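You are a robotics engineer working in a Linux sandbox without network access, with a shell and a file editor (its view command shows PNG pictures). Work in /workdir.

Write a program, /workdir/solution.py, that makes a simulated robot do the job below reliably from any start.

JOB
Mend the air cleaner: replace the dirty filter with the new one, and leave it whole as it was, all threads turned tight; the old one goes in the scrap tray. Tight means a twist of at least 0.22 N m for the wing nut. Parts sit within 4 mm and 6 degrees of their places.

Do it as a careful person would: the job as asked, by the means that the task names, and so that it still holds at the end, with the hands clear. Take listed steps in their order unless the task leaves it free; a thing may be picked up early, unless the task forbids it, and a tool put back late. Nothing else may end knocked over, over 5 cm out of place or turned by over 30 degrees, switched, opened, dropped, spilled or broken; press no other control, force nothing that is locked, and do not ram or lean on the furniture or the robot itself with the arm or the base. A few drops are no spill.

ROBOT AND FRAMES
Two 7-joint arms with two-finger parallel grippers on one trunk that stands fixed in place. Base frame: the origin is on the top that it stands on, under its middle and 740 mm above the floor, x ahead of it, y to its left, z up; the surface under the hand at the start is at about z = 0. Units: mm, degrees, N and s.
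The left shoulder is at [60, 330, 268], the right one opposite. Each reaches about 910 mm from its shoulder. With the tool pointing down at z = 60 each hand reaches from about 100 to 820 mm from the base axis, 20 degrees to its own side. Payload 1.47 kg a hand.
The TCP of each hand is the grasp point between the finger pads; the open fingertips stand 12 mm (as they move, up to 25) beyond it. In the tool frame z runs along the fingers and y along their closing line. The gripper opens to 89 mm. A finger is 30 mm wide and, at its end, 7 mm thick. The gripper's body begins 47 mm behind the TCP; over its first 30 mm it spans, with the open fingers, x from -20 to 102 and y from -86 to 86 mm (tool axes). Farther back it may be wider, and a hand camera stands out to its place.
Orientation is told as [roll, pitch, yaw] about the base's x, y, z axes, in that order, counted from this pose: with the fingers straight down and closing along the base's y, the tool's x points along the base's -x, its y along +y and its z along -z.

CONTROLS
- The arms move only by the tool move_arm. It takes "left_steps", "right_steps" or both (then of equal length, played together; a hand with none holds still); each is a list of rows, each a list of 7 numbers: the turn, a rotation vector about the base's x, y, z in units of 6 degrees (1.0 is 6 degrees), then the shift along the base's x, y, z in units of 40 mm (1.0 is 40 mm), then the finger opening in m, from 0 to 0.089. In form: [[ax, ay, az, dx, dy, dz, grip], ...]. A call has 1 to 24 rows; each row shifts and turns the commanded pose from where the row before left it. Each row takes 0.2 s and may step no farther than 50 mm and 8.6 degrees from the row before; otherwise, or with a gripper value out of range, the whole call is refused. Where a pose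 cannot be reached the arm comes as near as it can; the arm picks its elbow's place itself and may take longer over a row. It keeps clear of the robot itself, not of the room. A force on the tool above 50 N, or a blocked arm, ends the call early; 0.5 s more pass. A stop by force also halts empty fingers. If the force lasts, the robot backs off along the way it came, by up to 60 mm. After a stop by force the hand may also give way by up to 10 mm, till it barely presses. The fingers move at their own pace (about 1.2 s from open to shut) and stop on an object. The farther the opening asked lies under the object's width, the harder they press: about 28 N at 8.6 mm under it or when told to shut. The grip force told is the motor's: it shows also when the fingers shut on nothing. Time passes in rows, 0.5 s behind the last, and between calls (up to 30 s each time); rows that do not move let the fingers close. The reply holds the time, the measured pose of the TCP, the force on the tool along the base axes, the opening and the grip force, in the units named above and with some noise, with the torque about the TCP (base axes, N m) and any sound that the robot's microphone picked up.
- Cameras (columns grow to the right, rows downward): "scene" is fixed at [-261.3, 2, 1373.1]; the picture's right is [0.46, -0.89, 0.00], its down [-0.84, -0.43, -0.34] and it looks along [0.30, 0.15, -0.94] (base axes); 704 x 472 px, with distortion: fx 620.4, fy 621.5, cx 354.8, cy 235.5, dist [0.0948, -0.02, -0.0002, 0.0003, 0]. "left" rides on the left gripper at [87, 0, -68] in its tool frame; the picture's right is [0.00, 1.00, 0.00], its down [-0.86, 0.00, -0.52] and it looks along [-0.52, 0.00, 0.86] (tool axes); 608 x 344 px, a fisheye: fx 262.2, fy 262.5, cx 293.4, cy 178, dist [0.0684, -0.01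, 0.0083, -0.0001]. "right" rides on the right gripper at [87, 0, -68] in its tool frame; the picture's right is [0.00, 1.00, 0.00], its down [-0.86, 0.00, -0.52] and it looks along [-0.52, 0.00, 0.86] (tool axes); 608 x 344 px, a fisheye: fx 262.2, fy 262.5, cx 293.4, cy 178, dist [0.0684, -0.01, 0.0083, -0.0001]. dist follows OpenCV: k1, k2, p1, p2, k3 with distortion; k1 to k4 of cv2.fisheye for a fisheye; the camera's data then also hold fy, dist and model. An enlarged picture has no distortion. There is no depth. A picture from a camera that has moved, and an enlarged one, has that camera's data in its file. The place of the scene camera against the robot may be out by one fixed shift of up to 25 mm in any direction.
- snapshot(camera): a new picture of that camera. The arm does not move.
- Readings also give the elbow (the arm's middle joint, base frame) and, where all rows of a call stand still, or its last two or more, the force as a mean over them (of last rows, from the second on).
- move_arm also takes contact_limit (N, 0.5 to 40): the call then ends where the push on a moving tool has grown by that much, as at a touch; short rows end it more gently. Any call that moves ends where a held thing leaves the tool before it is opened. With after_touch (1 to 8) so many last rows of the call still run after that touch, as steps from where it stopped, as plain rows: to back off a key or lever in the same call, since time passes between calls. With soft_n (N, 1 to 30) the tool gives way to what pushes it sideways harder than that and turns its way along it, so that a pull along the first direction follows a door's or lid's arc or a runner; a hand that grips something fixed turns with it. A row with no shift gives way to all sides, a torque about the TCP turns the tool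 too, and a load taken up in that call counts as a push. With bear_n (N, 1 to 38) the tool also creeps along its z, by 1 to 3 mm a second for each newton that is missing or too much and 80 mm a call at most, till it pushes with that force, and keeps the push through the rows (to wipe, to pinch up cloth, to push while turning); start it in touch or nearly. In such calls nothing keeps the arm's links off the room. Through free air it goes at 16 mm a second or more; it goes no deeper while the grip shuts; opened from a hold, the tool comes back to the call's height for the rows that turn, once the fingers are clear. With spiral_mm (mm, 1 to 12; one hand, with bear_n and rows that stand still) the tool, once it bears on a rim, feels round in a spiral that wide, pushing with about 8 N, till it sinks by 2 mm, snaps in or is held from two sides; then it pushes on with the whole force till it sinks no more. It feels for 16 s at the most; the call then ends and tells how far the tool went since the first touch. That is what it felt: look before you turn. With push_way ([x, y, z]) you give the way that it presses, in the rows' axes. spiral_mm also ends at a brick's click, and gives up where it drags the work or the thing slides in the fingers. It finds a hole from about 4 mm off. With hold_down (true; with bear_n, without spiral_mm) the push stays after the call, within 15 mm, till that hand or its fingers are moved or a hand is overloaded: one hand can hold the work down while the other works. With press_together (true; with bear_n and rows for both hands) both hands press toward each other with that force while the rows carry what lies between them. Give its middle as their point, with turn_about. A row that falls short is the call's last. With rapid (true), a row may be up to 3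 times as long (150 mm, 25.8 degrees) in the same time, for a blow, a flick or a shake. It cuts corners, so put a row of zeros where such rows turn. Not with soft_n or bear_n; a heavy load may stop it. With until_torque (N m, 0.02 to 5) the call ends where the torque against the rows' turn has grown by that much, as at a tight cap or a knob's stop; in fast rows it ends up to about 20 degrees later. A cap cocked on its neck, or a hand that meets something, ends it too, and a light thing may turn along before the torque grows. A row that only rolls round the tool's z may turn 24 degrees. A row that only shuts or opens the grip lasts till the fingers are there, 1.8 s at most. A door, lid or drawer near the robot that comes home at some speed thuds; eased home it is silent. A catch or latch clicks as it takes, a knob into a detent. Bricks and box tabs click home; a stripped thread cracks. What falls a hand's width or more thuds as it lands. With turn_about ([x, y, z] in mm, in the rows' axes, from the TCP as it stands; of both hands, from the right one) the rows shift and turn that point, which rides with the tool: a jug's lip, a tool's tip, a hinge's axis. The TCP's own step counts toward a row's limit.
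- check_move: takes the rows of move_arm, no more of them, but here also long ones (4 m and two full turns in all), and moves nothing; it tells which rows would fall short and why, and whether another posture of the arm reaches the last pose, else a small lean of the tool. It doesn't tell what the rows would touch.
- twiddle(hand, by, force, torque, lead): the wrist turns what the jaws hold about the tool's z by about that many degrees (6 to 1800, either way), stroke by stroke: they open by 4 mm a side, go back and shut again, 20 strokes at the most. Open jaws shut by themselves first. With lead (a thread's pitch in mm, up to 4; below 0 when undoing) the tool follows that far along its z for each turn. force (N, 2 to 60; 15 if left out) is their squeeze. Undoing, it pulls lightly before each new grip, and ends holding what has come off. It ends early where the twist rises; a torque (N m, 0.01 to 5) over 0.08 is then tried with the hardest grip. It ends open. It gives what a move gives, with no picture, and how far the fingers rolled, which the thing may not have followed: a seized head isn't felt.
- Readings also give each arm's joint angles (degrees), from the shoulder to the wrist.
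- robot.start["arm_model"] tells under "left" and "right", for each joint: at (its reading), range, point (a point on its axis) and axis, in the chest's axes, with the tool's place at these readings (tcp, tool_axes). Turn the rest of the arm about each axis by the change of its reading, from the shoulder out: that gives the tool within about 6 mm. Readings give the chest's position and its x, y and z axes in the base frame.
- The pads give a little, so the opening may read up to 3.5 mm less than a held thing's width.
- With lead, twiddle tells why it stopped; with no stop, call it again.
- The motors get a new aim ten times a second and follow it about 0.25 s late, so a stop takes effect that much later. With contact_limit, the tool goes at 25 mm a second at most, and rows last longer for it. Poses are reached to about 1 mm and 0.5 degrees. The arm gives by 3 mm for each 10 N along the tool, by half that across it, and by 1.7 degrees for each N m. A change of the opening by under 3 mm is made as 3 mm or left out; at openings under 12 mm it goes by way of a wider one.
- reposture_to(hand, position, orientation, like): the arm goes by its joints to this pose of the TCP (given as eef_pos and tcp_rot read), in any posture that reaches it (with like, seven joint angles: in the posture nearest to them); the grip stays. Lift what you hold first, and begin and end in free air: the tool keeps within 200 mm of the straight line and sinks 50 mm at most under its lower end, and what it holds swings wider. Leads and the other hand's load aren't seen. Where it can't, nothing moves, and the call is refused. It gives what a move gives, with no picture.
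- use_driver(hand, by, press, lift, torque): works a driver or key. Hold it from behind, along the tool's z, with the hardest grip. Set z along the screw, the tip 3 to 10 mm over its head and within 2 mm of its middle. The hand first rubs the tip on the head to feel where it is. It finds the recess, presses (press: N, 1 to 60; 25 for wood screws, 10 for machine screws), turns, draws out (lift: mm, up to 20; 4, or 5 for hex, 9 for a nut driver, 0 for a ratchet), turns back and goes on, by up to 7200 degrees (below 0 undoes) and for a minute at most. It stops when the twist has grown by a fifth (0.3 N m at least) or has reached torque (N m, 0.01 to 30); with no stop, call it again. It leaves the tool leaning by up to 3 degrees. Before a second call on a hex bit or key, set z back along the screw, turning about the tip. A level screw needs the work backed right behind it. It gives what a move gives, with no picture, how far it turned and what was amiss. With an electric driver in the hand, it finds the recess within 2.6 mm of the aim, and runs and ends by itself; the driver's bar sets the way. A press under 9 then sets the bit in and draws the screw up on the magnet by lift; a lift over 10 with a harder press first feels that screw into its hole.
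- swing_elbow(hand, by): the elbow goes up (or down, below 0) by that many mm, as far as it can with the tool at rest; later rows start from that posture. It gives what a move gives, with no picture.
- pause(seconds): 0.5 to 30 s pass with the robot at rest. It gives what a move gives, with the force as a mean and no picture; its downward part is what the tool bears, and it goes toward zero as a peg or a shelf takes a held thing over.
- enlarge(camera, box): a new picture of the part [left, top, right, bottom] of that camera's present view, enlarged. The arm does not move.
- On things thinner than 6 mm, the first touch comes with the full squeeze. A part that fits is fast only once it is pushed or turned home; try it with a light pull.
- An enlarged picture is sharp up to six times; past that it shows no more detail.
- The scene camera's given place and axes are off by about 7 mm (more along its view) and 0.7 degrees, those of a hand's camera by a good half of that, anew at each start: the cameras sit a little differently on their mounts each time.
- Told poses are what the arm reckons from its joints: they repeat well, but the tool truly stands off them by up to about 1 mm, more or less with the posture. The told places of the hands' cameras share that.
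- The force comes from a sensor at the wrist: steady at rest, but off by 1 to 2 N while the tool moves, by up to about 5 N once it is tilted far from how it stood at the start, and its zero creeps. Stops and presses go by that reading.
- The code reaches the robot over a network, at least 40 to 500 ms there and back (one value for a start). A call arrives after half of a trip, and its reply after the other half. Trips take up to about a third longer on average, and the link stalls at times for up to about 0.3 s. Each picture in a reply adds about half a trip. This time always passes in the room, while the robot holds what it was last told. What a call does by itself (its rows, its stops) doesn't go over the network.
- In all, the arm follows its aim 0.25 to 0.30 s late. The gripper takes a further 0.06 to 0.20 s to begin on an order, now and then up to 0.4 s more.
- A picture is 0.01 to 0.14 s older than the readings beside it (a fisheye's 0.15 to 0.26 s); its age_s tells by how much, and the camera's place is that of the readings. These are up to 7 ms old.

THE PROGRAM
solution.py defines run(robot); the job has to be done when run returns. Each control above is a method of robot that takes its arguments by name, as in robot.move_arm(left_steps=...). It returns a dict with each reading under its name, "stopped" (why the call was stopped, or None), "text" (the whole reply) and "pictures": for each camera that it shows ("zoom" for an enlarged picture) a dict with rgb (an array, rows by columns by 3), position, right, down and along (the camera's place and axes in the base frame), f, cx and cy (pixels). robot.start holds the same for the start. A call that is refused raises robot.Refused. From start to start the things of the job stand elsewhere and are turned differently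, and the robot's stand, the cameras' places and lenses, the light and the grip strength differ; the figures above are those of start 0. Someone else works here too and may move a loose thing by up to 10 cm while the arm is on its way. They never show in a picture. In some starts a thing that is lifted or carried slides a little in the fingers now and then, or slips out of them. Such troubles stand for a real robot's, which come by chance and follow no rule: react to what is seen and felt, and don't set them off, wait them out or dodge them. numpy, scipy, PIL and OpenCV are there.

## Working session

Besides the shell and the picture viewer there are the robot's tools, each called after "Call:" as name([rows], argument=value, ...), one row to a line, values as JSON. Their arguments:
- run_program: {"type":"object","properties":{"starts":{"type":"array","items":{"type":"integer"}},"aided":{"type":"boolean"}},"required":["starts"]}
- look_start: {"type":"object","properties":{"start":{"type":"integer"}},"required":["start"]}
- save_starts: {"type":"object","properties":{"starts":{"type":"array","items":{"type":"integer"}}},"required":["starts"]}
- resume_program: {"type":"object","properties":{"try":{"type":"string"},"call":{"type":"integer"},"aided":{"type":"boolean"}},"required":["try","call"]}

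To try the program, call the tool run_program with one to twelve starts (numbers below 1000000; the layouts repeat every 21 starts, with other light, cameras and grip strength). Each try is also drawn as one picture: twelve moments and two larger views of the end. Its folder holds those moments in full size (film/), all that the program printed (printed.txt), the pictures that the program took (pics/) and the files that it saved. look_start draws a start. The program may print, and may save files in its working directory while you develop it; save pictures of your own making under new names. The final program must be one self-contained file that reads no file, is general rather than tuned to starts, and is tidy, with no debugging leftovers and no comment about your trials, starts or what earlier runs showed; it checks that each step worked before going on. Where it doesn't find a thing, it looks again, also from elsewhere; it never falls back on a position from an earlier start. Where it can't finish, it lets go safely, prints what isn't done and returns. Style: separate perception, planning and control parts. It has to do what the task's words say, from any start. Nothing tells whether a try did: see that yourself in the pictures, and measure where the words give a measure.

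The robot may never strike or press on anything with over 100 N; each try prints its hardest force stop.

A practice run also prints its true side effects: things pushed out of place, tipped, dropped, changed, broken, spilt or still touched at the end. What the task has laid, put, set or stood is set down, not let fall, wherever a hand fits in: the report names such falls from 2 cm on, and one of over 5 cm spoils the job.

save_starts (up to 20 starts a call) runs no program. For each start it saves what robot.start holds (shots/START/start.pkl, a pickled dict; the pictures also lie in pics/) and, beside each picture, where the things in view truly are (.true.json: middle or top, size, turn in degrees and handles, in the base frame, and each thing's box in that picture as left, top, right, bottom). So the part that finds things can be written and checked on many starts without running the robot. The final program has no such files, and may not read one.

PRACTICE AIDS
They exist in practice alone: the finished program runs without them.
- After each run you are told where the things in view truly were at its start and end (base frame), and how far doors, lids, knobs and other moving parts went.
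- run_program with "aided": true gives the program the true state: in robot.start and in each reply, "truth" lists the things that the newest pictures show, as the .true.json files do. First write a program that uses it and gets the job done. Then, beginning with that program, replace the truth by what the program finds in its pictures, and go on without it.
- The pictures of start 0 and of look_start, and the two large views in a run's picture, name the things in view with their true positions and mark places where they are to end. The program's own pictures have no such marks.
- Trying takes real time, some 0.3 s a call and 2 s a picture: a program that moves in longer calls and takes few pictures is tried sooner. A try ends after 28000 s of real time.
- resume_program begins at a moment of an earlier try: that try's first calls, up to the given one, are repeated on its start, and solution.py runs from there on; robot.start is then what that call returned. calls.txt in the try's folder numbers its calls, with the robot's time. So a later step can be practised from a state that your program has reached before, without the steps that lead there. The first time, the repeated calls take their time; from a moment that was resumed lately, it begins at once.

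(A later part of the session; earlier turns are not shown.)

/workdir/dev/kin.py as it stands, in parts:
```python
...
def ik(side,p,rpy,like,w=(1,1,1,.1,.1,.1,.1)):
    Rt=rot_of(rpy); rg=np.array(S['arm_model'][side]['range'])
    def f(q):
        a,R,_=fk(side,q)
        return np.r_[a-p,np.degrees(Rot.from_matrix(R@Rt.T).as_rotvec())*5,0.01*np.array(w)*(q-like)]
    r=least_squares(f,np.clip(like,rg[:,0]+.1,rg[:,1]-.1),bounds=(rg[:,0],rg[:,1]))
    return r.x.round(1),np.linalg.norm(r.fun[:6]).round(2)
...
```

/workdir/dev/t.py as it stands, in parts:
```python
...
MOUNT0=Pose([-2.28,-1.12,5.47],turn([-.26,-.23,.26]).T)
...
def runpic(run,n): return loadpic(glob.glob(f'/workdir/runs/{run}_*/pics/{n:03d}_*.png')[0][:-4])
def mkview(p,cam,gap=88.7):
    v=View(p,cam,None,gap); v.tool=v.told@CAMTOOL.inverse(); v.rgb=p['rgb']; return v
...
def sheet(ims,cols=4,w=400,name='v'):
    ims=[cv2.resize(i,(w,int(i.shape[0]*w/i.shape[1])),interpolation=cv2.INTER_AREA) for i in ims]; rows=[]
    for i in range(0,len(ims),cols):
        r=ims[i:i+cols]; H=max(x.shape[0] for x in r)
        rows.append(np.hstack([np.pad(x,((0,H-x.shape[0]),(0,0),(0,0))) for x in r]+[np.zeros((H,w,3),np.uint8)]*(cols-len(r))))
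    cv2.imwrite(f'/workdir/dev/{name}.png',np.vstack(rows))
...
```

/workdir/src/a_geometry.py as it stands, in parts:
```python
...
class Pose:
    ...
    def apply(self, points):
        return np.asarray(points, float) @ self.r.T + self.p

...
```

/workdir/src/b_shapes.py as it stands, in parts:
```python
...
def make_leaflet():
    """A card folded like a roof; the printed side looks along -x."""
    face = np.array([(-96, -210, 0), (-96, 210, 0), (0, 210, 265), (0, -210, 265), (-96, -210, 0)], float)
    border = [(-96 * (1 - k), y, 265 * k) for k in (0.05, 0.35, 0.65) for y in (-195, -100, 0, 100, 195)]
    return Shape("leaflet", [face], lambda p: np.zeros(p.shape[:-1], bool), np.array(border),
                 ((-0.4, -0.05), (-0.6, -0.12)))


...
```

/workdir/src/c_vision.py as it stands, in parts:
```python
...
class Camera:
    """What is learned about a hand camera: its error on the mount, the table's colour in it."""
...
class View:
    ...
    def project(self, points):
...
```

```bash
cd /workdir; sed -i 's/(0, 210, 265), (0, -210, 265)/(53, 210, 263), (53, -210, 263)/; s/(-96 \* (1 - k), y, 265 \* k)/(149 * k - 96, y, 263 * k)/' src/b_shapes.py; cat > dev/t4.py <<'E'
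exec(open('/workdir/dev/t.py').read())
cam=Camera(); cam.correction=MOUNT0
ims=[]
for run,n in (('011',230),('012',296),('018',6)):
    v=mkview(runpic(run,n),cam); us=np.arange(-100,100,.25); vs=np.arange(-60,35,.25); U,W=np.meshgrid(us,vs)
    uv=v.project(v.tool.apply(np.stack([np.full_like(U,15),U,W],-1))).astype(np.float32); im=cv2.remap(v.rgb[:,:,::-1].copy(),uv,None,cv2.INTER_CUBIC); im=(255*(im/255.)**.5).astype(np.uint8)
    for u in range(0,800,40):
        for w in range(0,380,40): cv2.circle(im,(u,w),1,(0,255,0) if (u!=400 and w!=240) else (0,0,255),-1)
    ims.append(im)
sheet(ims,1,800)
E
python dev/t4.py; cd dev; python - <<'E'
from kin import *
for z in (28,60,80,150):
  for r in (150,170,190,200,210,220,230):
    q,e=ik('left',np.array([60+r,330,z]),[0,0,-90],np.array([0,-20,0,165,0,30,90.]),w=(1,.1,1,.1,.1,.1,.1)); print(z,r,q,e)
E
```

```text
28 150 [ -44.1 -109.4   92.3  181.    90.   111.2   44.1] 18.89
28 170 [ -44.2 -100.3   90.5  181.    89.9  100.7   44.7] 4.37
28 190 [-32.5 -41.6  56.9 181.   57.8  41.   56.2] 0.02
28 200 [-22.2 -31.2  38.4 181.   39.5  30.5  66.6] 0.01
28 210 [ -0.  -25.1  -0.  180.9  -0.   24.2  90. ] 0.0
28 220 [ -0.  -22.2  -0.  179.   -0.   23.2  90. ] 0.0
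28 230 [ -0.  -19.5  -0.  177.   -0.   22.5  90. ] 0.0
60 150 [ -47.2 -116.    78.9  181.    77.3  116.8   41.2] 10.55
60 170 [-44.1 -96.9  74.5 181.   74.4  96.7  45. ] 0.02
60 190 [-27.2 -52.9  45.3 181.   45.8  52.2  61.9] 0.01
60 200 [-14.3 -42.4  23.9 181.   24.4  41.5  75.1] 0.01
60 210 [ -0.  -36.9  -0.  179.9  -0.   37.   90. ] 0.0
60 220 [ -0.  -33.3  -0.  178.   -0.   35.3  90. ] 0.0
60 230 [ -0.  -30.1  -0.  176.1  -0.   33.9  90. ] 0.0
80 150 [ -48.2 -116.    69.8  181.    69.   116.    40.6] 3.32
80 170 [-37.6 -82.6  57.8 181.   57.9  82.1  51.5] 0.01
80 190 [-17.7 -54.2  28.1 181.   28.4  53.3  71.8] 0.01
80 200 [ -0.  -46.7  -0.  180.3  -0.   46.4  90. ] 0.0
80 210 [ -0.  -42.6  -0.  178.6  -0.   44.   90. ] 0.0
80 220 [ -0.  -38.9  -0.  176.8  -0.   42.1  90. ] 0.0
80 230 [ -0.  -35.4  -0.  175.   -0.   40.5  90. ] 0.0
150 150 [ -0.  -78.4  -0.  178.1  -0.   80.3  90. ] 0.0
150 170 [ -0.  -69.6  -0.  176.   -0.   73.6  90. ] 0.0
150 190 [ -0.  -61.5  -0.  173.6  -0.   67.9  90. ] 0.0
150 200 [ -0.  -57.7  -0.  172.3  -0.   65.4  90. ] 0.0
150 210 [ -0.  -54.1  -0.  170.9  -0.   63.2  90. ] 0.0
150 220 [ -0.  -50.6  -0.  169.5  -0.   61.1  90. ] 0.0
150 230 [ -0.  -47.3  -0.  168.   -0.   59.3  90. ] 0.0
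```

View /workdir/dev/v.png

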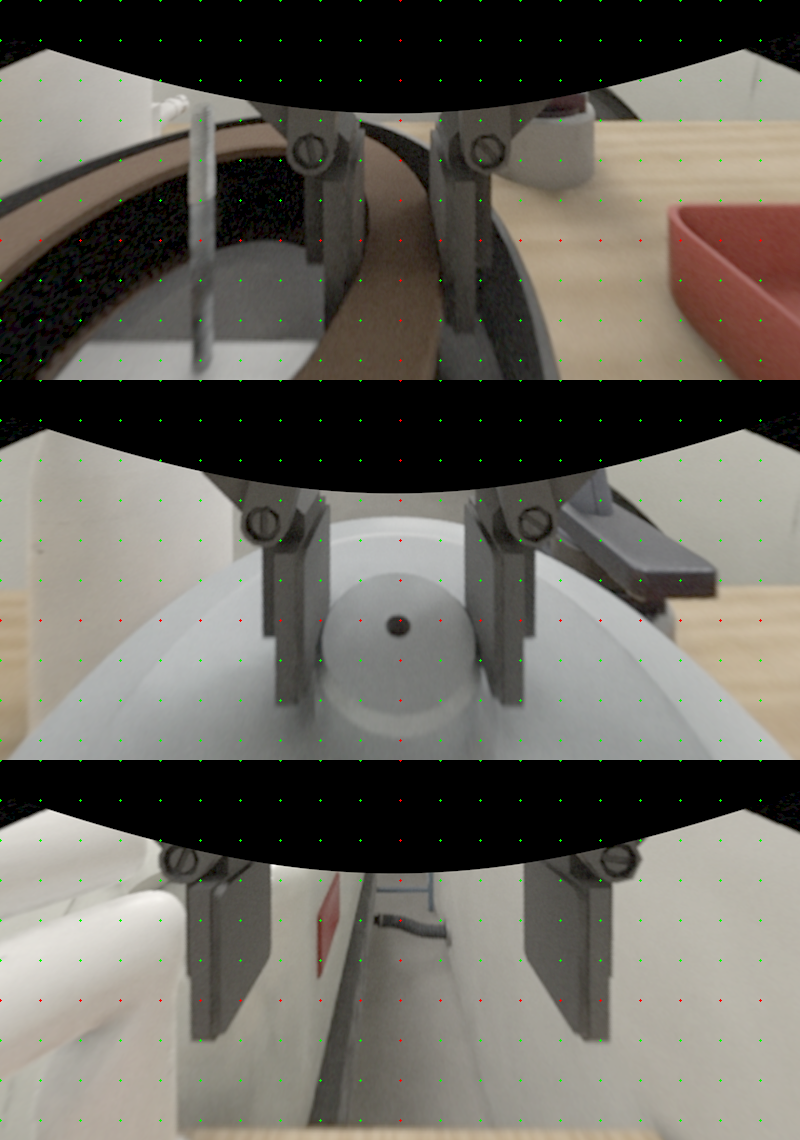

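```bash
cd /workdir; sed 's/ q \[.*//; s/.centre.*yaw/yaw/; s/right t [0-9.]* //' runs/016_start0/printed.txt | cut -c1-140 | paste - - | cut -c1-170 | head -48;  sed 's/ q \[.*//' runs/014_start0/printed.txt | cut -c1-330
```

```text
pos [157.4, 169.8, 130.1] rot [0.2, 0.3, 142.6] F [0.0, 0.4, 0.1] T [-0.05, 0.02, 0.0] gap 58.0 0.0	pos [156.9, 169.5, 124.0] rot [-0.1, 0.2, -89.9] F [0.0, 0.5, 0.2] T [
pos [157.6, 169.5, 123.5] rot [-0.1, 0.2, -90.1] F [1.7, 0.7, 0.3] T [-0.07, -0.02, 0.01] gap 14.5 28.6	pos [157.5, 169.5, 123.5] rot [-0.1, 0.2, -90.1] F [2.4, 0.5, 0.2]
zoom [217, 166, 367, 316] 3.66 times; it has an f, cx and cy of its own	pos [157.6, 169.4, 123.5] rot [0.0, 0.2, -80.5] F [0.8, 0.4, 0.1] T [-0.07, 0.0, -0.18] gap 15.1 2
    {'name': 'wing nut', yaw': -89.0, 'tilt': 0, 'foot_top_z': [95.0, 119.0]}	pos [157.6, 169.3, 123.5] rot [0.1, 0.2, -70.2] F [0.3, 0.6, 0.3] T [-0.08, 0.0, -0.13] gap 
    {'name': 'wing nut', yaw': -89.0, 'tilt': 0, 'foot_top_z': [95.0, 119.0]}	pos [157.7, 169.4, 123.5] rot [0.0, 0.2, -60.4] F [0.2, 0.7, 0.4] T [-0.08, 0.04, -0.16] gap
    {'name': 'wing nut', yaw': -80.0, 'tilt': 0, 'foot_top_z': [95.0, 119.0]}	pos [157.7, 169.5, 123.6] rot [0.0, 0.2, -50.2] F [0.1, 1.0, 0.3] T [-0.11, 0.01, -0.07] gap
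    {'name': 'wing nut', yaw': -70.0, 'tilt': 0, 'foot_top_z': [95.0, 119.0]}	pos [157.7, 169.5, 123.6] rot [0.0, 0.0, -40.2] F [0.0, 0.6, 0.4] T [-0.06, 0.01, -0.01] gap
    {'name': 'wing nut', yaw': -60.0, 'tilt': 0, 'foot_top_z': [95.0, 119.0]}	pos [157.7, 169.6, 123.6] rot [0.0, 0.0, -29.9] F [-0.2, 0.8, 0.6] T [-0.1, 0.02, -0.02] gap
    {'name': 'wing nut', yaw': -50.0, 'tilt': 0, 'foot_top_z': [95.0, 119.0]}	pos [157.6, 169.7, 123.7] rot [0.0, 0.0, -10.1] F [0.7, 0.5, 0.3] T [-0.1, 0.02, 0.01] gap 1
    {'name': 'wing nut', yaw': -30.0, 'tilt': 0, 'foot_top_z': [95.0, 119.0]}	pos [157.6, 169.7, 123.7] rot [-0.1, -0.1, -15.1] F [-0.2, 0.9, 0.3] T [-0.13, 0.01, 0.02] g
    {'name': 'wing nut', yaw': -35.0, 'tilt': 0, 'foot_top_z': [95.0, 119.0]}	pos [157.6, 169.7, 123.7] rot [-0.1, -0.1, -19.9] F [0.0, 0.7, 0.1] T [-0.11, -0.01, 0.03] g
    {'name': 'wing nut', yaw': -40.0, 'tilt': 0, 'foot_top_z': [95.0, 119.0]}	pos [157.6, 169.7, 123.7] rot [-0.1, -0.2, -24.9] F [0.2, 0.6, -0.1] T [-0.08, 0.01, 0.02] g
    {'name': 'wing nut', yaw': -45.0, 'tilt': 0, 'foot_top_z': [95.0, 119.0]}	pos [157.6, 169.7, 123.6] rot [-0.1, -0.2, -29.8] F [-0.3, 0.7, 0.2] T [-0.1, 0.02, 0.02] ga
    {'name': 'wing nut', yaw': -50.0, 'tilt': 0, 'foot_top_z': [95.0, 119.0]}	pos [157.6, 169.7, 123.6] rot [-0.1, -0.2, -34.8] F [0.3, 0.6, 0.3] T [-0.08, 0.05, 0.02] ga
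    {'name': 'wing nut', yaw': -55.0, 'tilt': 0, 'foot_top_z': [95.0, 119.0]}	pos [157.6, 169.7, 123.6] rot [-0.1, -0.2, -39.9] F [0.3, 0.6, 0.3] T [-0.07, 0.03, 0.01] ga
    {'name': 'wing nut', yaw': -60.0, 'tilt': 0, 'foot_top_z': [95.0, 119.0]}	pos [157.6, 169.7, 123.6] rot [-0.2, -0.2, -45.0] F [0.1, 0.8, 0.0] T [-0.1, 0.08, 0.04] gap
    {'name': 'wing nut', yaw': -65.0, 'tilt': 0, 'foot_top_z': [95.0, 119.0]}	pos [157.6, 169.6, 123.6] rot [-0.1, 0.1, -49.9] F [0.5, 0.9, 0.4] T [-0.1, 0.08, 0.11] gap 
    {'name': 'wing nut', yaw': -69.0, 'tilt': 0, 'foot_top_z': [95.0, 119.0]}	pos [157.6, 169.7, 123.6] rot [-0.2, 0.1, -54.7] F [0.2, 1.1, 0.1] T [-0.1, 0.04, 0.04] gap 
    {'name': 'wing nut', yaw': -69.0, 'tilt': 0, 'foot_top_z': [95.0, 119.0]}	pos [157.6, 169.7, 123.6] rot [-0.2, 0.0, -59.8] F [0.2, 0.4, 0.3] T [-0.09, 0.03, 0.01] gap
    {'name': 'wing nut', yaw': -69.0, 'tilt': 0, 'foot_top_z': [95.0, 119.0]}	pos [157.6, 169.8, 123.5] rot [-0.2, 0.0, -65.0] F [0.2, 0.9, 0.2] T [-0.09, 0.05, -0.03] ga
    {'name': 'wing nut', yaw': -69.0, 'tilt': 0, 'foot_top_z': [95.0, 119.0]}	pos [157.5, 170.0, 123.5] rot [-0.3, 0.1, -69.8] F [0.5, 1.1, 0.3] T [-0.11, 0.07, 0.12] gap
    {'name': 'wing nut', yaw': -70.0, 'tilt': 0, 'foot_top_z': [95.0, 119.0]}	pos [157.5, 170.0, 123.5] rot [-0.2, 0.1, -74.5] F [0.1, 0.9, 0.3] T [-0.08, 0.0, 0.16] gap 
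    {'name': 'wing nut', yaw': -73.0, 'tilt': 0, 'foot_top_z': [95.0, 119.0]}	pos [157.5, 170.0, 123.5] rot [-0.2, 0.1, -79.5] F [0.3, 0.9, 0.1] T [-0.07, 0.04, 0.16] gap
    {'name': 'wing nut', yaw': -77.0, 'tilt': 0, 'foot_top_z': [95.0, 119.0]}	pos [157.5, 170.2, 123.5] rot [-0.1, 0.1, -84.5] F [0.2, 0.6, 0.3] T [-0.05, -0.05, 0.25] ga
    {'name': 'wing nut', yaw': -81.0, 'tilt': 0, 'foot_top_z': [95.0, 119.0]}	pos [157.6, 170.2, 123.5] rot [-0.2, 0.1, -89.6] F [0.3, 0.8, 0.3] T [-0.11, 0.04, 0.23] gap
    {'name': 'wing nut', yaw': -83.0, 'tilt': 0, 'foot_top_z': [95.0, 119.0]}	pos [157.6, 170.0, 123.5] rot [-0.1, 0.2, -94.6] F [2.4, 1.6, 0.2] T [-0.06, -0.01, 0.16] ga
    {'name': 'wing nut', yaw': -83.0, 'tilt': 0, 'foot_top_z': [95.0, 119.0]}	pos [157.7, 170.2, 123.4] rot [-0.1, 0.2, -99.6] F [0.7, 0.8, 0.1] T [-0.07, -0.01, 0.16] ga
    {'name': 'wing nut', yaw': -83.0, 'tilt': 0, 'foot_top_z': [95.0, 119.0]}	pos [157.6, 169.8, 123.4] rot [-0.2, 0.1, -104.4] F [0.8, 0.6, 0.3] T [-0.07, 0.03, 0.28] ga
    {'name': 'wing nut', yaw': -84.0, 'tilt': 0, 'foot_top_z': [95.0, 119.0]}	pos [157.6, 169.8, 123.4] rot [-0.1, 0.1, -109.5] F [0.4, 0.5, 0.2] T [-0.07, 0.02, 0.25] ga
    {'name': 'wing nut', yaw': -89.0, 'tilt': 0, 'foot_top_z': [95.0, 119.0]}	pos [157.6, 169.7, 123.4] rot [-0.1, 0.2, -113.2] F [0.8, -0.5, 0.4] T [-0.04, -0.01, 0.98] 
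    {'name': 'wing nut', yaw': -90.0, 'tilt': 0, 'foot_top_z': [95.0, 119.0]}	pos [157.5, 170.0, 123.4] rot [0.0, 0.2, -117.6] F [1.4, 0.8, 0.1] T [-0.1, 0.01, 1.37] gap 
    {'name': 'wing nut', yaw': -91.0, 'tilt': 0, 'foot_top_z': [95.0, 119.0]}	pos [157.5, 170.4, 123.3] rot [0.0, 0.1, -122.1] F [1.3, 3.1, 0.0] T [-0.1, 0.0, 1.58] gap 2
    {'name': 'wing nut', yaw': -91.0, 'tilt': 0, 'foot_top_z': [95.0, 119.0]}	pos [157.5, 170.2, 123.2] rot [0.1, 0.2, -126.6] F [1.8, 0.2, 0.7] T [-0.02, 0.02, 1.86] gap
    {'name': 'wing nut', yaw': -91.0, 'tilt': 0, 'foot_top_z': [95.0, 119.0]}	zoom [220, 163, 365, 308] 3.83 times; it has an f, cx and cy of its own
    {'name': 'new filter', 'centre': [242.0, 427.0, 25.0], 'size': [138.0, 138.0, 50.0], 'yaw': -48.0, 'tilt': 0, 'foot_top_z': [0.0, 50.0]}
    {'name': 'air cleaner lid', 'centre': [156.0, 170.0, 67.0], 'size': [199.0, 199.0, 31.0], 'yaw': -90.0, 'tilt': 1, 'foot_top_z': [50.0, 83.0]}
    {'name': 'wing nut', 'centre': [156.0, 170.0, 129.0], 'size': [46.0, 14.0, 24.0], 'yaw': -89.0, 'tilt': 1, 'foot_top_z': [116.0, 141.0]}
right t 435.6 pos [158.1, 168.6, 137.2] rot [0.0, -0.1, -0.3] F [0.0, 0.0, -0.5] T [0.01, 0.01, 0.01] gap 45.5 27.4
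right t 438.0 pos [157.9, 169.5, 130.1] rot [0.1, -0.1, -0.3] F [-0.1, 1.0, 0.1] T [-0.01, -0.02, 0.01] gap 45.5 27.4
zoom [222, 158, 366, 303] 3.88 times; it has an f, cx and cy of its own
    {'name': 'wing nut', 'centre': [157.0, 170.0, 113.0], 'size': [46.0, 14.0, 24.0], 'yaw': -90.0, 'tilt': 0, 'foot_top_z': [101.0, 125.0]}
right t 440.1 pos [158.0, 169.5, 130.0] rot [0.1, 0.3, -0.3] F [0.5, 1.5, 4.5] T [-0.07, 0.01, 0.0] gap 45.5 28.0
    > 
zoom [222, 159, 366, 303] 3.88 times; it has an f, cx and cy of its own
    {'name': 'wing nut', 'centre': [157.0, 170.0, 113.0], 'size': [46.0, 14.0, 24.0], 'yaw': -90.0, 'tilt': 0, 'foot_top_z': [101.0, 125.0]}
right t 443.4 pos [157.3, 169.5, 129.3] rot [-0.1, 0.3, -179.9] F [0.3, 2.2, 3.8] T [-0.13, 0.05, 0.03] gap 45.5 26.9
    > 
zoom [220, 162, 364, 306] 3.87 times; it has an f, cx and cy of its own
    {'name': 'wing nut', 'centre': [157.0, 170.0, 112.0], 'size': [46.0, 14.0, 24.0], 'yaw': 90.0, 'tilt': 0, 'foot_top_z': [100.0, 124.0]}
right t 445.4 pos [157.3, 169.5, 129.3] rot [-0.1, 0.3, -179.9] F [-0.4, 3.6, -0.5] T [0.01, 0.03, 0.0] gap 45.5 27.0
right t 446.7 pos [157.3, 169.5, 129.3] rot [-0.1, 0.3, -179.9] F [-0.6, 3.7, -0.5] T [0.0, 0.01, 0.0] gap 45.5 27.8
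    > stopped in row 5 (right hand): the force on the tool changed by as much as was asked; the commanded pose now lies on the row's line, as far along as the tool got
zoom [220, 162, 364, 306] 3.87 times; it has an f, cx and cy of its own
    {'name': 'wing nut', 'centre': [157.0, 170.0, 112.0], 'size': [46.0, 14.0, 24.0], 'yaw': 90.0, 'tilt': 0, 'foot_top_z': [100.0, 124.0]}
```

```bash
cd /workdir; ls; ls src dev; wc -l src/*.py dev/*.py; cat src/a_geometry.py src/b_shapes.py
```

```text
dev
pics
runs
shots
solution.py
src
start0
dev:
ba.py
ba2.py
ba3.pkl
ba3.py
ba4.py
ba5.py
cam.py
e1.py
e10.py
e11.py
e12.py
e13.py
e14.py
e15.py
e16.py
e2.py
e3.py
e4.py
e5.py
e6.py
e7.py
e8.py
e9.py
hough.py
kin.py
lib0.py
m.py
scenes0.png
scenes1.png
scenes2.png
scenes3.png
t.py
t1.py
t2.py
t3.py
t4.py
tab.py
v.png
v1.png
v2.png
v3.png
v4.png

src:
a_geometry.py
b_shapes.py
c_vision.py
  100 src/a_geometry.py
  108 src/b_shapes.py
  193 src/c_vision.py
   49 dev/ba.py
   26 dev/ba2.py
   16 dev/ba3.py
   20 dev/ba4.py
   32 dev/ba5.py
   36 dev/cam.py
   17 dev/e1.py
   25 dev/e10.py
   18 dev/e11.py
    9 dev/e12.py
   17 dev/e13.py
   14 dev/e14.py
   22 dev/e15.py
   27 dev/e16.py
   18 dev/e2.py
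   19 dev/e3.py
   21 dev/e4.py
   19 dev/e5.py
   13 dev/e6.py
   12 dev/e7.py
   32 dev/e8.py
   27 dev/e9.py
   23 dev/hough.py
   31 dev/kin.py
   82 dev/lib0.py
   25 dev/m.py
   25 dev/t.py
   16 dev/t1.py
   33 dev/t2.py
   12 dev/t3.py
   10 dev/t4.py
   10 dev/tab.py
 1157 total
"""Change the filter of an air cleaner with a two-armed robot.

The right hand undoes the wing nut, lays nut, washer and lid on the table and puts the
dirty filter in the scrap tray.  The left hand seats the new filter.  The right hand then
rebuilds the cleaner and tightens the nut.  Every part is found with the hand cameras just
before it is taken, watched while it is carried and measured again once it is let go.

Units are mm, degrees, N and N m; places are in the robot's base frame.
"""
import cv2
import numpy as np
from scipy.optimize import least_squares
from scipy.spatial.transform import Rotation

# ======================================================================================
# Geometry
# ======================================================================================

UP = np.array([0.0, 0.0, 1.0])
FINGERS_DOWN = np.diag([-1.0, 1.0, -1.0])


def turn(vector):
    """Rotation matrix of a rotation vector in degrees."""
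    return Rotation.from_rotvec(np.asarray(vector, float), degrees=True).as_matrix()


def turn_vector(matrix):
    return Rotation.from_matrix(matrix).as_rotvec(degrees=True)


def turn_between(a, b):
    """The shortest rotation that takes unit vector a to unit vector b."""
    axis = np.cross(a, b)
    sine = np.linalg.norm(axis)
    return turn(axis / max(sine, 1e-9) * np.degrees(np.arctan2(sine, a @ b)))


def wrap(angle, period=360.0):
    return (angle + period / 2) % period - period / 2


def heading(vector):
    return np.degrees(np.arctan2(vector[1], vector[0]))


def toward(angle):
    return np.array([np.cos(np.radians(angle)), np.sin(np.radians(angle)), 0.0])


def apart(a, b):
    """Distance between two places as seen from above."""
    return float(np.hypot(a[0] - b[0], a[1] - b[1]))


class Pose:
    """A rigid placement: position p and rotation matrix r."""

    def __init__(self, p, r=np.eye(3)):
        self.p, self.r = np.array(p, float), np.array(r, float)

    def __matmul__(self, other):
        return Pose(self.apply(other.p), self.r @ other.r)

    def apply(self, points):
        return np.asarray(points, float) @ self.r.T + self.p

    def local(self, points):
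        return (np.asarray(points, float) - self.p) @ self.r

    def inverse(self):
        return Pose(-self.p @ self.r, self.r.T)

    def nudged(self, step):
        """Shifted by step[:3] and turned about its own origin by step[3:]."""
        return Pose(self.p + step[:3], turn(step[3:]) @ self.r)

    def raised(self, height):
        return Pose(self.p + height * UP, self.r)

    def at_height(self, z):
        return self.raised(z - self.p[2])

    @property
    def axis(self):
        return self.r[:, 2]

    @property
    def tilt(self):
        return float(np.degrees(np.arccos(np.clip(self.r[2, 2], -1, 1))))


def upright(place, yaw=0.0):
    return Pose(place, turn(yaw * UP))


def tool_down(place, yaw):
    return Pose(place, turn(yaw * UP) @ FINGERS_DOWN)


# ======================================================================================
# Perception: what the things look like
# ======================================================================================

class Shape:
    """A thing's sharp edges, bulk and colour, in its own frame (origin under its middle).

    colour bounds log(red/green) and log(green/blue) at the patch points, counted from the
    colour of the table top so that the light and the camera's cast drop out.
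    """

    def __init__(self, name, lines, solid, patch=None, colour=None):
        self.name, self.solid, self.patch, self.colour = name, solid, patch, colour
        spacing = sum(np.linalg.norm(np.diff(line, axis=0), axis=1).sum() for line in lines) / 600
        points, tangents = [], []
        for line in lines:
            along = np.r_[0, np.cumsum(np.linalg.norm(np.diff(line, axis=0), axis=1))]
            marks = np.linspace(0, along[-1], max(int(along[-1] / spacing), 24), endpoint=False)
            at, ahead = (np.column_stack([np.interp(marks + lead, along, c) for c in line.T])
                         for lead in (0.01, 0.02))
            points.append(at)
            tangents.append((ahead - at) / 0.01)
        self.points, self.tangents = np.vstack(points), np.vstack(tangents)
        self.radius = float(np.hypot(self.points[:, 0], self.points[:, 1]).max())
        self.height = float(self.points[:, 2].max())

    def middle(self, pose):
        return pose.apply(UP * self.height / 2)


def ring(radius, z, count=180):
    angles = np.linspace(0, 2 * np.pi, count + 1)
    return np.column_stack([radius * np.cos(angles), radius * np.sin(angles), np.full(count + 1, z)])


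def region(polygon, per_mm=5):
    """A test of whether points (a, b) lie in a polygon of the positive quadrant."""
    corners = np.round(np.array(polygon) * per_mm).astype(np.int32) + 1
    mask = np.zeros(corners.max(axis=0)[::-1] + 2, np.uint8)
    mask = cv2.erode(cv2.fillPoly(mask, [corners], 1), np.ones((3, 3), np.uint8)) > 0

    def inside(a, b):
        rows = np.clip(b * per_mm + 1.5, 0, mask.shape[0] - 1).astype(int)
        return mask[rows, np.clip(a * per_mm + 1.5, 0, mask.shape[1] - 1).astype(int)]
    return inside


def lathe(profile):
    inside = region(profile)
    return lambda p: inside(np.hypot(p[..., 0], p[..., 1]), p[..., 2])


def make_filter(name, colour):
    rings = [ring(r, z) for r, z in ((70, 50), (47.5, 50), (70, 46), (47.5, 46), (70, 0))]
    return Shape(name, rings, lathe([(47.5, 0), (70, 0), (70, 50), (47.5, 50)]), ring(59, 50, 16), colour)


def make_lid():
    edges = [(4, 31), (22, 31), (24, 29), (77.2, 14), (96.8, 13), (99.8, 9.5), (99.8, 0)]
    profile = edges[:3] + [(24, 13), (96.8, 13), (99.8, 9.5), (99.8, 0), (4, 0)]
    return Shape("lid", [ring(r, z) for r, z in edges], lathe(profile), ring(60, 14, 16),
                 ((-0.5, -0.1), (-0.7, -0.18)))


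def make_washer():
    edges = [(3.5, 7.4), (5, 9), (13.75, 8.7), (13.9, 0)]
    profile = [(3.5, 0), (3.5, 7.4), (5, 9), (13.5, 9), (13.9, 8.4), (13.9, 0)]
    return Shape("washer", [ring(r, z) for r, z in edges], lathe(profile), ring(9.5, 9, 8),
                 ((0.3, 2.0), (-0.2, 0.5)))


def make_nut():
    """The wings stand along x."""
    wing = np.array([(7.6, 2.7), (12, 3.4), (22.2, 11.9), (22.7, 13), (22.75, 21.6), (21, 23.8),
                     (15.2, 23.9), (6, 11.8)])
    lines = [ring(3.3, 12), ring(7.5, 12), ring(7.8, 0.3)]
    for side in (-1, 1):
        lines += [np.column_stack([side * wing[:, 0], np.full(len(wing), y), wing[:, 1]]) for y in (-1.9, 1.9)]
    in_wing, in_hub = region(wing), lathe([(3.35, 0), (7.7, 0), (7.5, 12), (3.35, 12)])
    return Shape("wing nut", lines,
                 lambda p: in_hub(p) | (np.abs(p[..., 1]) < 1.8) & in_wing(np.abs(p[..., 0]), p[..., 2]))


def make_tray():
    corner = ring(15, 40, 40)
    rim = np.vstack([corner[10 * k:10 * k + 11] + toward(45 + 90 * k) * 90 * np.sqrt(2) for k in range(4)])
    return Shape("scrap tray", [np.vstack([rim, rim[:1]])], lambda p: np.zeros(p.shape[:-1], bool),
                 rim[::3] * [0.88, 0.88, 0.6], ((0.25, 2.0), (-0.6, 0.0)))


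def make_leaflet():
    """A card folded like a roof; the printed side looks along -x."""
    face = np.array([(-96, -210, 0), (-96, 210, 0), (53, 210, 263), (53, -210, 263), (-96, -210, 0)], float)
    border = [(149 * k - 96, y, 263 * k) for k in (0.05, 0.35, 0.65) for y in (-195, -100, 0, 100, 195)]
    return Shape("leaflet", [face], lambda p: np.zeros(p.shape[:-1], bool), np.array(border),
                 ((-0.4, -0.05), (-0.6, -0.12)))


NEW_FILTER = make_filter("new filter", ((0.3, 2.0), (0.1, 3.0)))
DIRTY_FILTER = make_filter("dirty filter", ((-0.12, 0.28), (-0.3, 0.25)))
LID, WASHER, NUT, TRAY, LEAFLET = make_lid(), make_washer(), make_nut(), make_tray(), make_leaflet()

# Height of each part's underside in the whole cleaner, and of what else matters there.
SEAT = {NEW_FILTER: 14.5, DIRTY_FILTER: 14.5, LID: 54.7, WASHER: 85.6, NUT: 94.4}
STUD_TOP = 105.0
TRAY_FLOOR = 4.0
```

```bash
cd /workdir; cat src/c_vision.py; cat dev/t.py; cat dev/t1.py
```

```text
# ======================================================================================
# Perception: pictures and model fitting
# ======================================================================================

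def fingertip_reach(gap):
    """How far the fingertips stand beyond the TCP at an opening."""
    return float(np.interp(gap, [0, 20, 40, 60, 89], [24.3, 25.2, 24.1, 21.1, 12.0]))


class Camera:
    """What is learned about a hand camera: its error on the mount, the table's colour in it."""

    def __init__(self):
        self.correction = Pose(np.zeros(3))
        self.table_colour = np.zeros(2)


class View:
    """A picture, with the camera and the hand as they stood when it was taken."""

    DIRECTIONS = 8
    SIGHT_STEPS = np.r_[0.8:12:0.8, 12:60:2, 60:200:5]

    def __init__(self, picture, camera, tool, gap):
        self.camera, self.tool, self.gap = camera, tool, gap
        axes = np.column_stack([picture["right"], picture["down"], picture["along"]])
        self.told = Pose(picture["position"], Rotation.from_matrix(axes).as_matrix())
        self.focal = np.array([picture["f"], picture.get("fy", picture["f"])])
        self.centre = np.array([picture["cx"], picture["cy"]])
        self.fisheye = picture["dist"] if picture.get("model") == "fisheye" else None
        rgb = cv2.GaussianBlur(np.asarray(picture["rgb"], np.float32), (0, 0), 1.0)
        self.size = np.array(rgb.shape[1::-1])
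        self.image = 150 * ((rgb + 4) / np.percentile(rgb + 4, 70)) ** 0.7
        self.chroma = -np.diff(np.log(rgb + 4), axis=2)
        self._edge_distance = None

    @property
    def pose(self):
        return self.told @ self.camera.correction

    def project(self, points):
        local = self.pose.local(points)
        if self.fisheye is None:
            return self.centre + self.focal * local[..., :2] / np.maximum(local[..., 2:], 1e-3)
        off_axis = np.maximum(np.hypot(local[..., 0], local[..., 1]), 1e-9)
        angle = np.minimum(np.arctan2(off_axis, local[..., 2]), 1.5)
        bent = angle * np.polyval([*self.fisheye[::-1], 1.0], angle ** 2)
        return self.centre + self.focal * local[..., :2] * (bent / off_axis)[..., None]

    def pixels_per_mm(self, point):
        return self.focal[0] / np.linalg.norm(point - self.pose.p)

    def shows(self, pixels):
        inside = np.all((pixels > 3) & (pixels < self.size - 4), axis=-1)
        if self.fisheye is not None:
            inside &= np.linalg.norm((pixels - self.centre) / self.focal, axis=-1) < 1.1
        return inside

    def index(self, pixels):
        cells = np.clip(pixels + 0.5, 0, self.size - 1).astype(int)
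        return cells[..., 1], cells[..., 0]

    def has_colour(self, points, bounds):
        pixels = self.project(points)
        chroma = self.chroma[self.index(pixels)] - self.camera.table_colour
        low, high = np.transpose(bounds)
        return np.all((chroma > low) & (chroma < high), axis=-1) & self.shows(pixels)

    def in_fingers(self, points):
        x, y, z = np.moveaxis(self.tool.local(points), -1, 0)
        behind_pad = np.abs(y) - self.gap / 2
        return ((np.abs(x) < 16) & (z < fingertip_reach(self.gap) + 0.5)
                & (behind_pad > -0.3) & (behind_pad < 10 + 0.4 * np.maximum(25 - z, 0)))

    def visible_edges(self, shape, pose, fingers=True):
        """The edge points of a placed shape that the camera can see, and their directions."""
        points = pose.apply(shape.points)
        sight = self.pose.p - points
        sight /= np.linalg.norm(sight, axis=1, keepdims=True)
        rays = points[:, None] + sight[:, None] * self.SIGHT_STEPS[:, None]
        hidden = shape.solid(pose.local(rays))
        if fingers:
            hidden |= self.in_fingers(rays)
        seen = ~hidden.any(axis=1)
        return shape.points[seen], shape.tangents[seen]

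    def outline(self, points, tangents):
        """Pixels of edge points and the unit normals of the edges there."""
        pixels = self.project(points)
        normals = (self.project(points + 0.1 * tangents) - pixels)[..., ::-1] * [1, -1]
        return pixels, normals / np.maximum(np.linalg.norm(normals, axis=-1, keepdims=True), 1e-9)

    def edges_near(self, pixels, normals, sigma):
        """For each pixel, the way along its normal to the nearby edges and how sure that is."""
        span = np.arange(-int(2.5 * sigma + 3), int(2.5 * sigma + 4), dtype=float)
        profiles = 0
        for aside in (-1.5, 0, 1.5):
            start = pixels + aside * normals[:, ::-1] * [1, -1]
            grid = (start[:, None] + span[:, None] * normals[:, None]).astype(np.float32)
            profiles = profiles + cv2.remap(self.image, grid, None, cv2.INTER_LINEAR,
                                            borderMode=cv2.BORDER_REPLICATE) / 3
        slope = np.linalg.norm(profiles[:, 2:] - profiles[:, :-2], axis=-1) / 2
        before, here, after = slope[:, :-2], slope[:, 1:-1], slope[:, 2:]
        peak = (here > before) & (here >= after)
        offsets = span[2:-2] + peak * 0.5 * (before - after) / np.minimum(before - 2 * here + after, -1e-6)
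        votes = peak * here ** 2 / (here ** 2 + 9.0) * np.exp(-0.5 * (offsets / sigma) ** 2)
        total = votes.sum(axis=1) * self.shows(pixels)
        return (votes * offsets).sum(axis=1) / (votes.sum(axis=1) + 1e-9), total

    def edge_distance(self, pixels, normals):
        """Pixels from each point to the nearest edge that runs about the same way."""
        if self._edge_distance is None:
            across, down = (cv2.Sobel(self.image, -1, *order) for order in ((1, 0), (0, 1)))
            strongest = np.argmax(across ** 2 + down ** 2, axis=2)[..., None]
            across, down = (np.take_along_axis(g, strongest, 2)[..., 0] for g in (across, down))
            edges = cv2.Canny(across.astype(np.int16), down.astype(np.int16), 16, 32, L2gradient=True) > 0
            way = np.degrees(np.arctan2(down, across))
            self._edge_distance = np.stack([
                cv2.distanceTransform(np.uint8(~(edges & (np.abs(wrap(way - angle, 180)) < 22))), cv2.DIST_L2, 3)
                for angle in np.arange(0, 180, 180 / self.DIRECTIONS)])
        direction = np.round(np.arctan2(normals[..., 1], normals[..., 0]) / np.pi * self.DIRECTIONS)
        return self._edge_distance[(direction.astype(int) % self.DIRECTIONS, *self.index(pixels))]


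class Sighting:
    """A fitted pose; quality is the share of the shape's visible edges that the picture bears out."""

    def __init__(self, pose, quality):
        self.pose, self.quality = pose, quality


# How far a fit may move a pose: shift along x, y, z and turn about x, y, z.
RESTING = np.array([30, 30, 0.02, 0.02, 0.02, 30])
LEVEL = np.array([30, 30, 30, 0.02, 0.02, 30])
FREE = np.array([30, 30, 30, 15, 15, 15])


def fit(shape, pose, view, freedom, reach=4.0):
    """Pull a shape onto the picture's edges, from a pose that is right to about reach pixels."""
    step, quality = np.zeros(6), 0.0
    for round_, sigma in enumerate(np.r_[np.geomspace(max(reach, 1.5), 1.3, 9), 1.3, 1.3]):
        now = pose.nudged(step)
        if round_ % 4 == 0:
            points, tangents = view.visible_edges(shape, now)
            if len(points) < 20:
                break
        pixels, normals = view.outline(now.apply(points), tangents @ now.r.T)
        offsets, votes = view.edges_near(pixels, normals, sigma)
        quality = np.minimum(votes, 1).sum() / max(view.shows(pixels).sum(), 0.7 * len(pixels))
        slopes = np.column_stack([
            ((view.project(pose.nudged(step + 0.01 * unit).apply(points)) - pixels) * normals).sum(axis=1) / 0.01
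            for unit in np.eye(6)])
        weighted = slopes.T * (votes / (votes + 0.25)) / (2 * sigma) ** 2
        step += np.linalg.solve(weighted @ slopes + np.diag(freedom ** -2.0),
                                weighted @ offsets - step / freedom ** 2)
    found = pose.nudged(step)
    return Sighting(found, quality * colour_share(shape, view, found.apply))


def colour_share(shape, view, place):
    """A factor up to 1 for how well the colour fits; place puts the patch points in the room."""
    if shape.colour is None:
        return 1.0
    return np.clip(view.has_colour(place(shape.patch), shape.colour).mean(axis=-1) / 0.5, 0.1, 1)


def grid(half, step, first=(1, 0, 0), second=(0, 1, 0)):
    """Shifts that fill a square, or a box of half sizes (a, b), spanned by two directions."""
    a, b = (np.arange(-(size // step), size // step + 1) * step for size in np.broadcast_to(half, 2))
    return (a[:, None, None] * np.asarray(first, float) + b[:, None] * np.asarray(second, float)).reshape(-1, 3)


def search(shape, view, poses, shifts, step, freedom, keep=5):
    """Try each pose with each shift (step mm apart), fit the likeliest; sightings, best first."""
    guesses = []
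    for pose in poses:
        points, tangents = view.visible_edges(shape, pose, fingers=False)
        pick = np.linspace(0, len(points) - 1, 70).astype(int)
        placed = pose.apply(points[pick]) + shifts[:, None]
        pixels, normals = view.outline(placed, tangents[pick] @ pose.r.T)
        slack = max(step * view.pixels_per_mm(pose.p), 2.5)
        hits = np.clip(1 - view.edge_distance(pixels, normals) / slack, 0, 1)
        scores = np.where(view.shows(pixels), hits, 0.1).mean(axis=1)
        scores *= colour_share(shape, view, lambda patch: pose.apply(patch) + shifts[:, None])
        for _ in range(3):
            best = int(np.argmax(scores))
            guesses.append((scores[best], Pose(pose.p + shifts[best], pose.r), slack))
            scores[np.linalg.norm(shifts - shifts[best], axis=1) < 2.5 * step] = -1
    guesses.sort(key=lambda guess: -guess[0])
    sightings = [fit(shape, pose, view, freedom, slack) for _, pose, slack in guesses[:keep]]
    return sorted(sightings, key=lambda sighting: -sighting.quality)


# dev helpers on top of the sources
import glob,json,time,pickle,os,sys
for f in sorted(glob.glob('/workdir/src/*.py')): exec(compile(open(f).read(),f,'exec'))
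np.set_printoptions(precision=2,suppress=True,linewidth=200)
MOUNT0=Pose([-2.28,-1.12,5.47],turn([-.26,-.23,.26]).T)
CAMTOOL=Pose([87,0,-68.],np.column_stack([[0,1.,0],[-.8557,0,-.5175],[-.5175,0,.8557]]))
def loadpic(path):
    c=json.load(open(path+'.json')); c['rgb']=cv2.imread(path+'.png')[:,:,::-1].copy(); return c
def runpic(run,n): return loadpic(glob.glob(f'/workdir/runs/{run}_*/pics/{n:03d}_*.png')[0][:-4])
def mkview(p,cam,gap=88.7):
    v=View(p,cam,None,gap); v.tool=v.told@CAMTOOL.inverse(); v.rgb=p['rgb']; return v
def draw(v,*pairs,text=''):
    im=np.clip(v.rgb[:,:,::-1]*(140/np.percentile(v.rgb,70)),0,255).astype(np.uint8).copy()
    for shape,pose in pairs:
        pts,_=v.visible_edges(shape,pose)
        for u,w in v.project(pose.apply(pts[::2])):
            if abs(u)<3000 and abs(w)<3000: cv2.circle(im,(int(round(u*8)),int(round(w*8))),7,(0,255,0),-1,cv2.LINE_AA,3)
    cv2.putText(im,text,(4,22),0,.8,(0,255,255),2); return im
def sheet(ims,cols=4,w=400,name='v'):
    ims=[cv2.resize(i,(w,int(i.shape[0]*w/i.shape[1])),interpolation=cv2.INTER_AREA) for i in ims]; rows=[]
    for i in range(0,len(ims),cols):
        r=ims[i:i+cols]; H=max(x.shape[0] for x in r)
        rows.append(np.hstack([np.pad(x,((0,H-x.shape[0]),(0,0),(0,0))) for x in r]+[np.zeros((H,w,3),np.uint8)]*(cols-len(r))))
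    cv2.imwrite(f'/workdir/dev/{name}.png',np.vstack(rows))
def desc(s): return f'{s.pose.p.round(2)} tilt {s.pose.tilt:.1f} yaw {heading(s.pose.r[:,0]):.1f} q {s.quality:.2f}'
exec(open('/workdir/dev/t.py').read())
cam=Camera(); cam.correction=MOUNT0; cam.table_colour=np.array([.25,.38]); ims=[]
def go(run,n,shape,p,gap=88.7,half=8,step=1.5,yaws=(0,),free=LEVEL):
    t=time.time(); v=mkview(runpic(run,n),cam,gap); s=search(shape,v,[upright(p,y) for y in yaws],grid(half,step),step,RESTING); s1=fit(shape,s[0].pose,v,free); s2=fit(shape,s1.pose,v,FREE)
    print(run,n,shape.name,'R',desc(s[0]),[round(x.quality,2) for x in s[1:]],'| L',desc(s1),'| F',desc(s2),round(time.time()-t,2)); ims.append(draw(v,(shape,s2.pose),text=f'{run}/{n}'))
Y=range(0,180,10)
for n in (14,23,45,56): go('018',n,LID,[160,165,54.7],step=3,half=15)
for n in (13,22,48,52,55): go('018',n,NUT,[160,165,94.4],yaws=Y)
go('010',138,NUT,[340,-270,-.5],yaws=Y)
go('013',326,NUT,[340,-270,-.5],45.5,yaws=Y)
go('013',332,NUT,[157,170,116],45.5,yaws=Y)
go('010',189,WASHER,[340,-340,-.5]); go('010',173,WASHER,[157,170,85.6]); go('013',310,WASHER,[340,-340,-.5],24.9); go('013',315,WASHER,[157,170,111.5],24.9)
go('010',215,DIRTY_FILTER,[157,170,14.5],step=3,half=15); go('012',296,LID,[157,170,119],48,step=3,half=15);go('012',291,LID,[500,-290,-.5],48,step=1.5,half=8)
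go('018',8,LID,[200,100,54.7],step=5,half=250); go('018',8,TRAY,[200,-100,0],step=8,half=200,yaws=range(0,90,6)); go('018',3,LEAFLET,[500,100,0],step=12,half=200,yaws=range(-24,25,4))
go('018',8,NEW_FILTER,[200,450,0],step=5,half=250)
sheet(ims,6,300)
```

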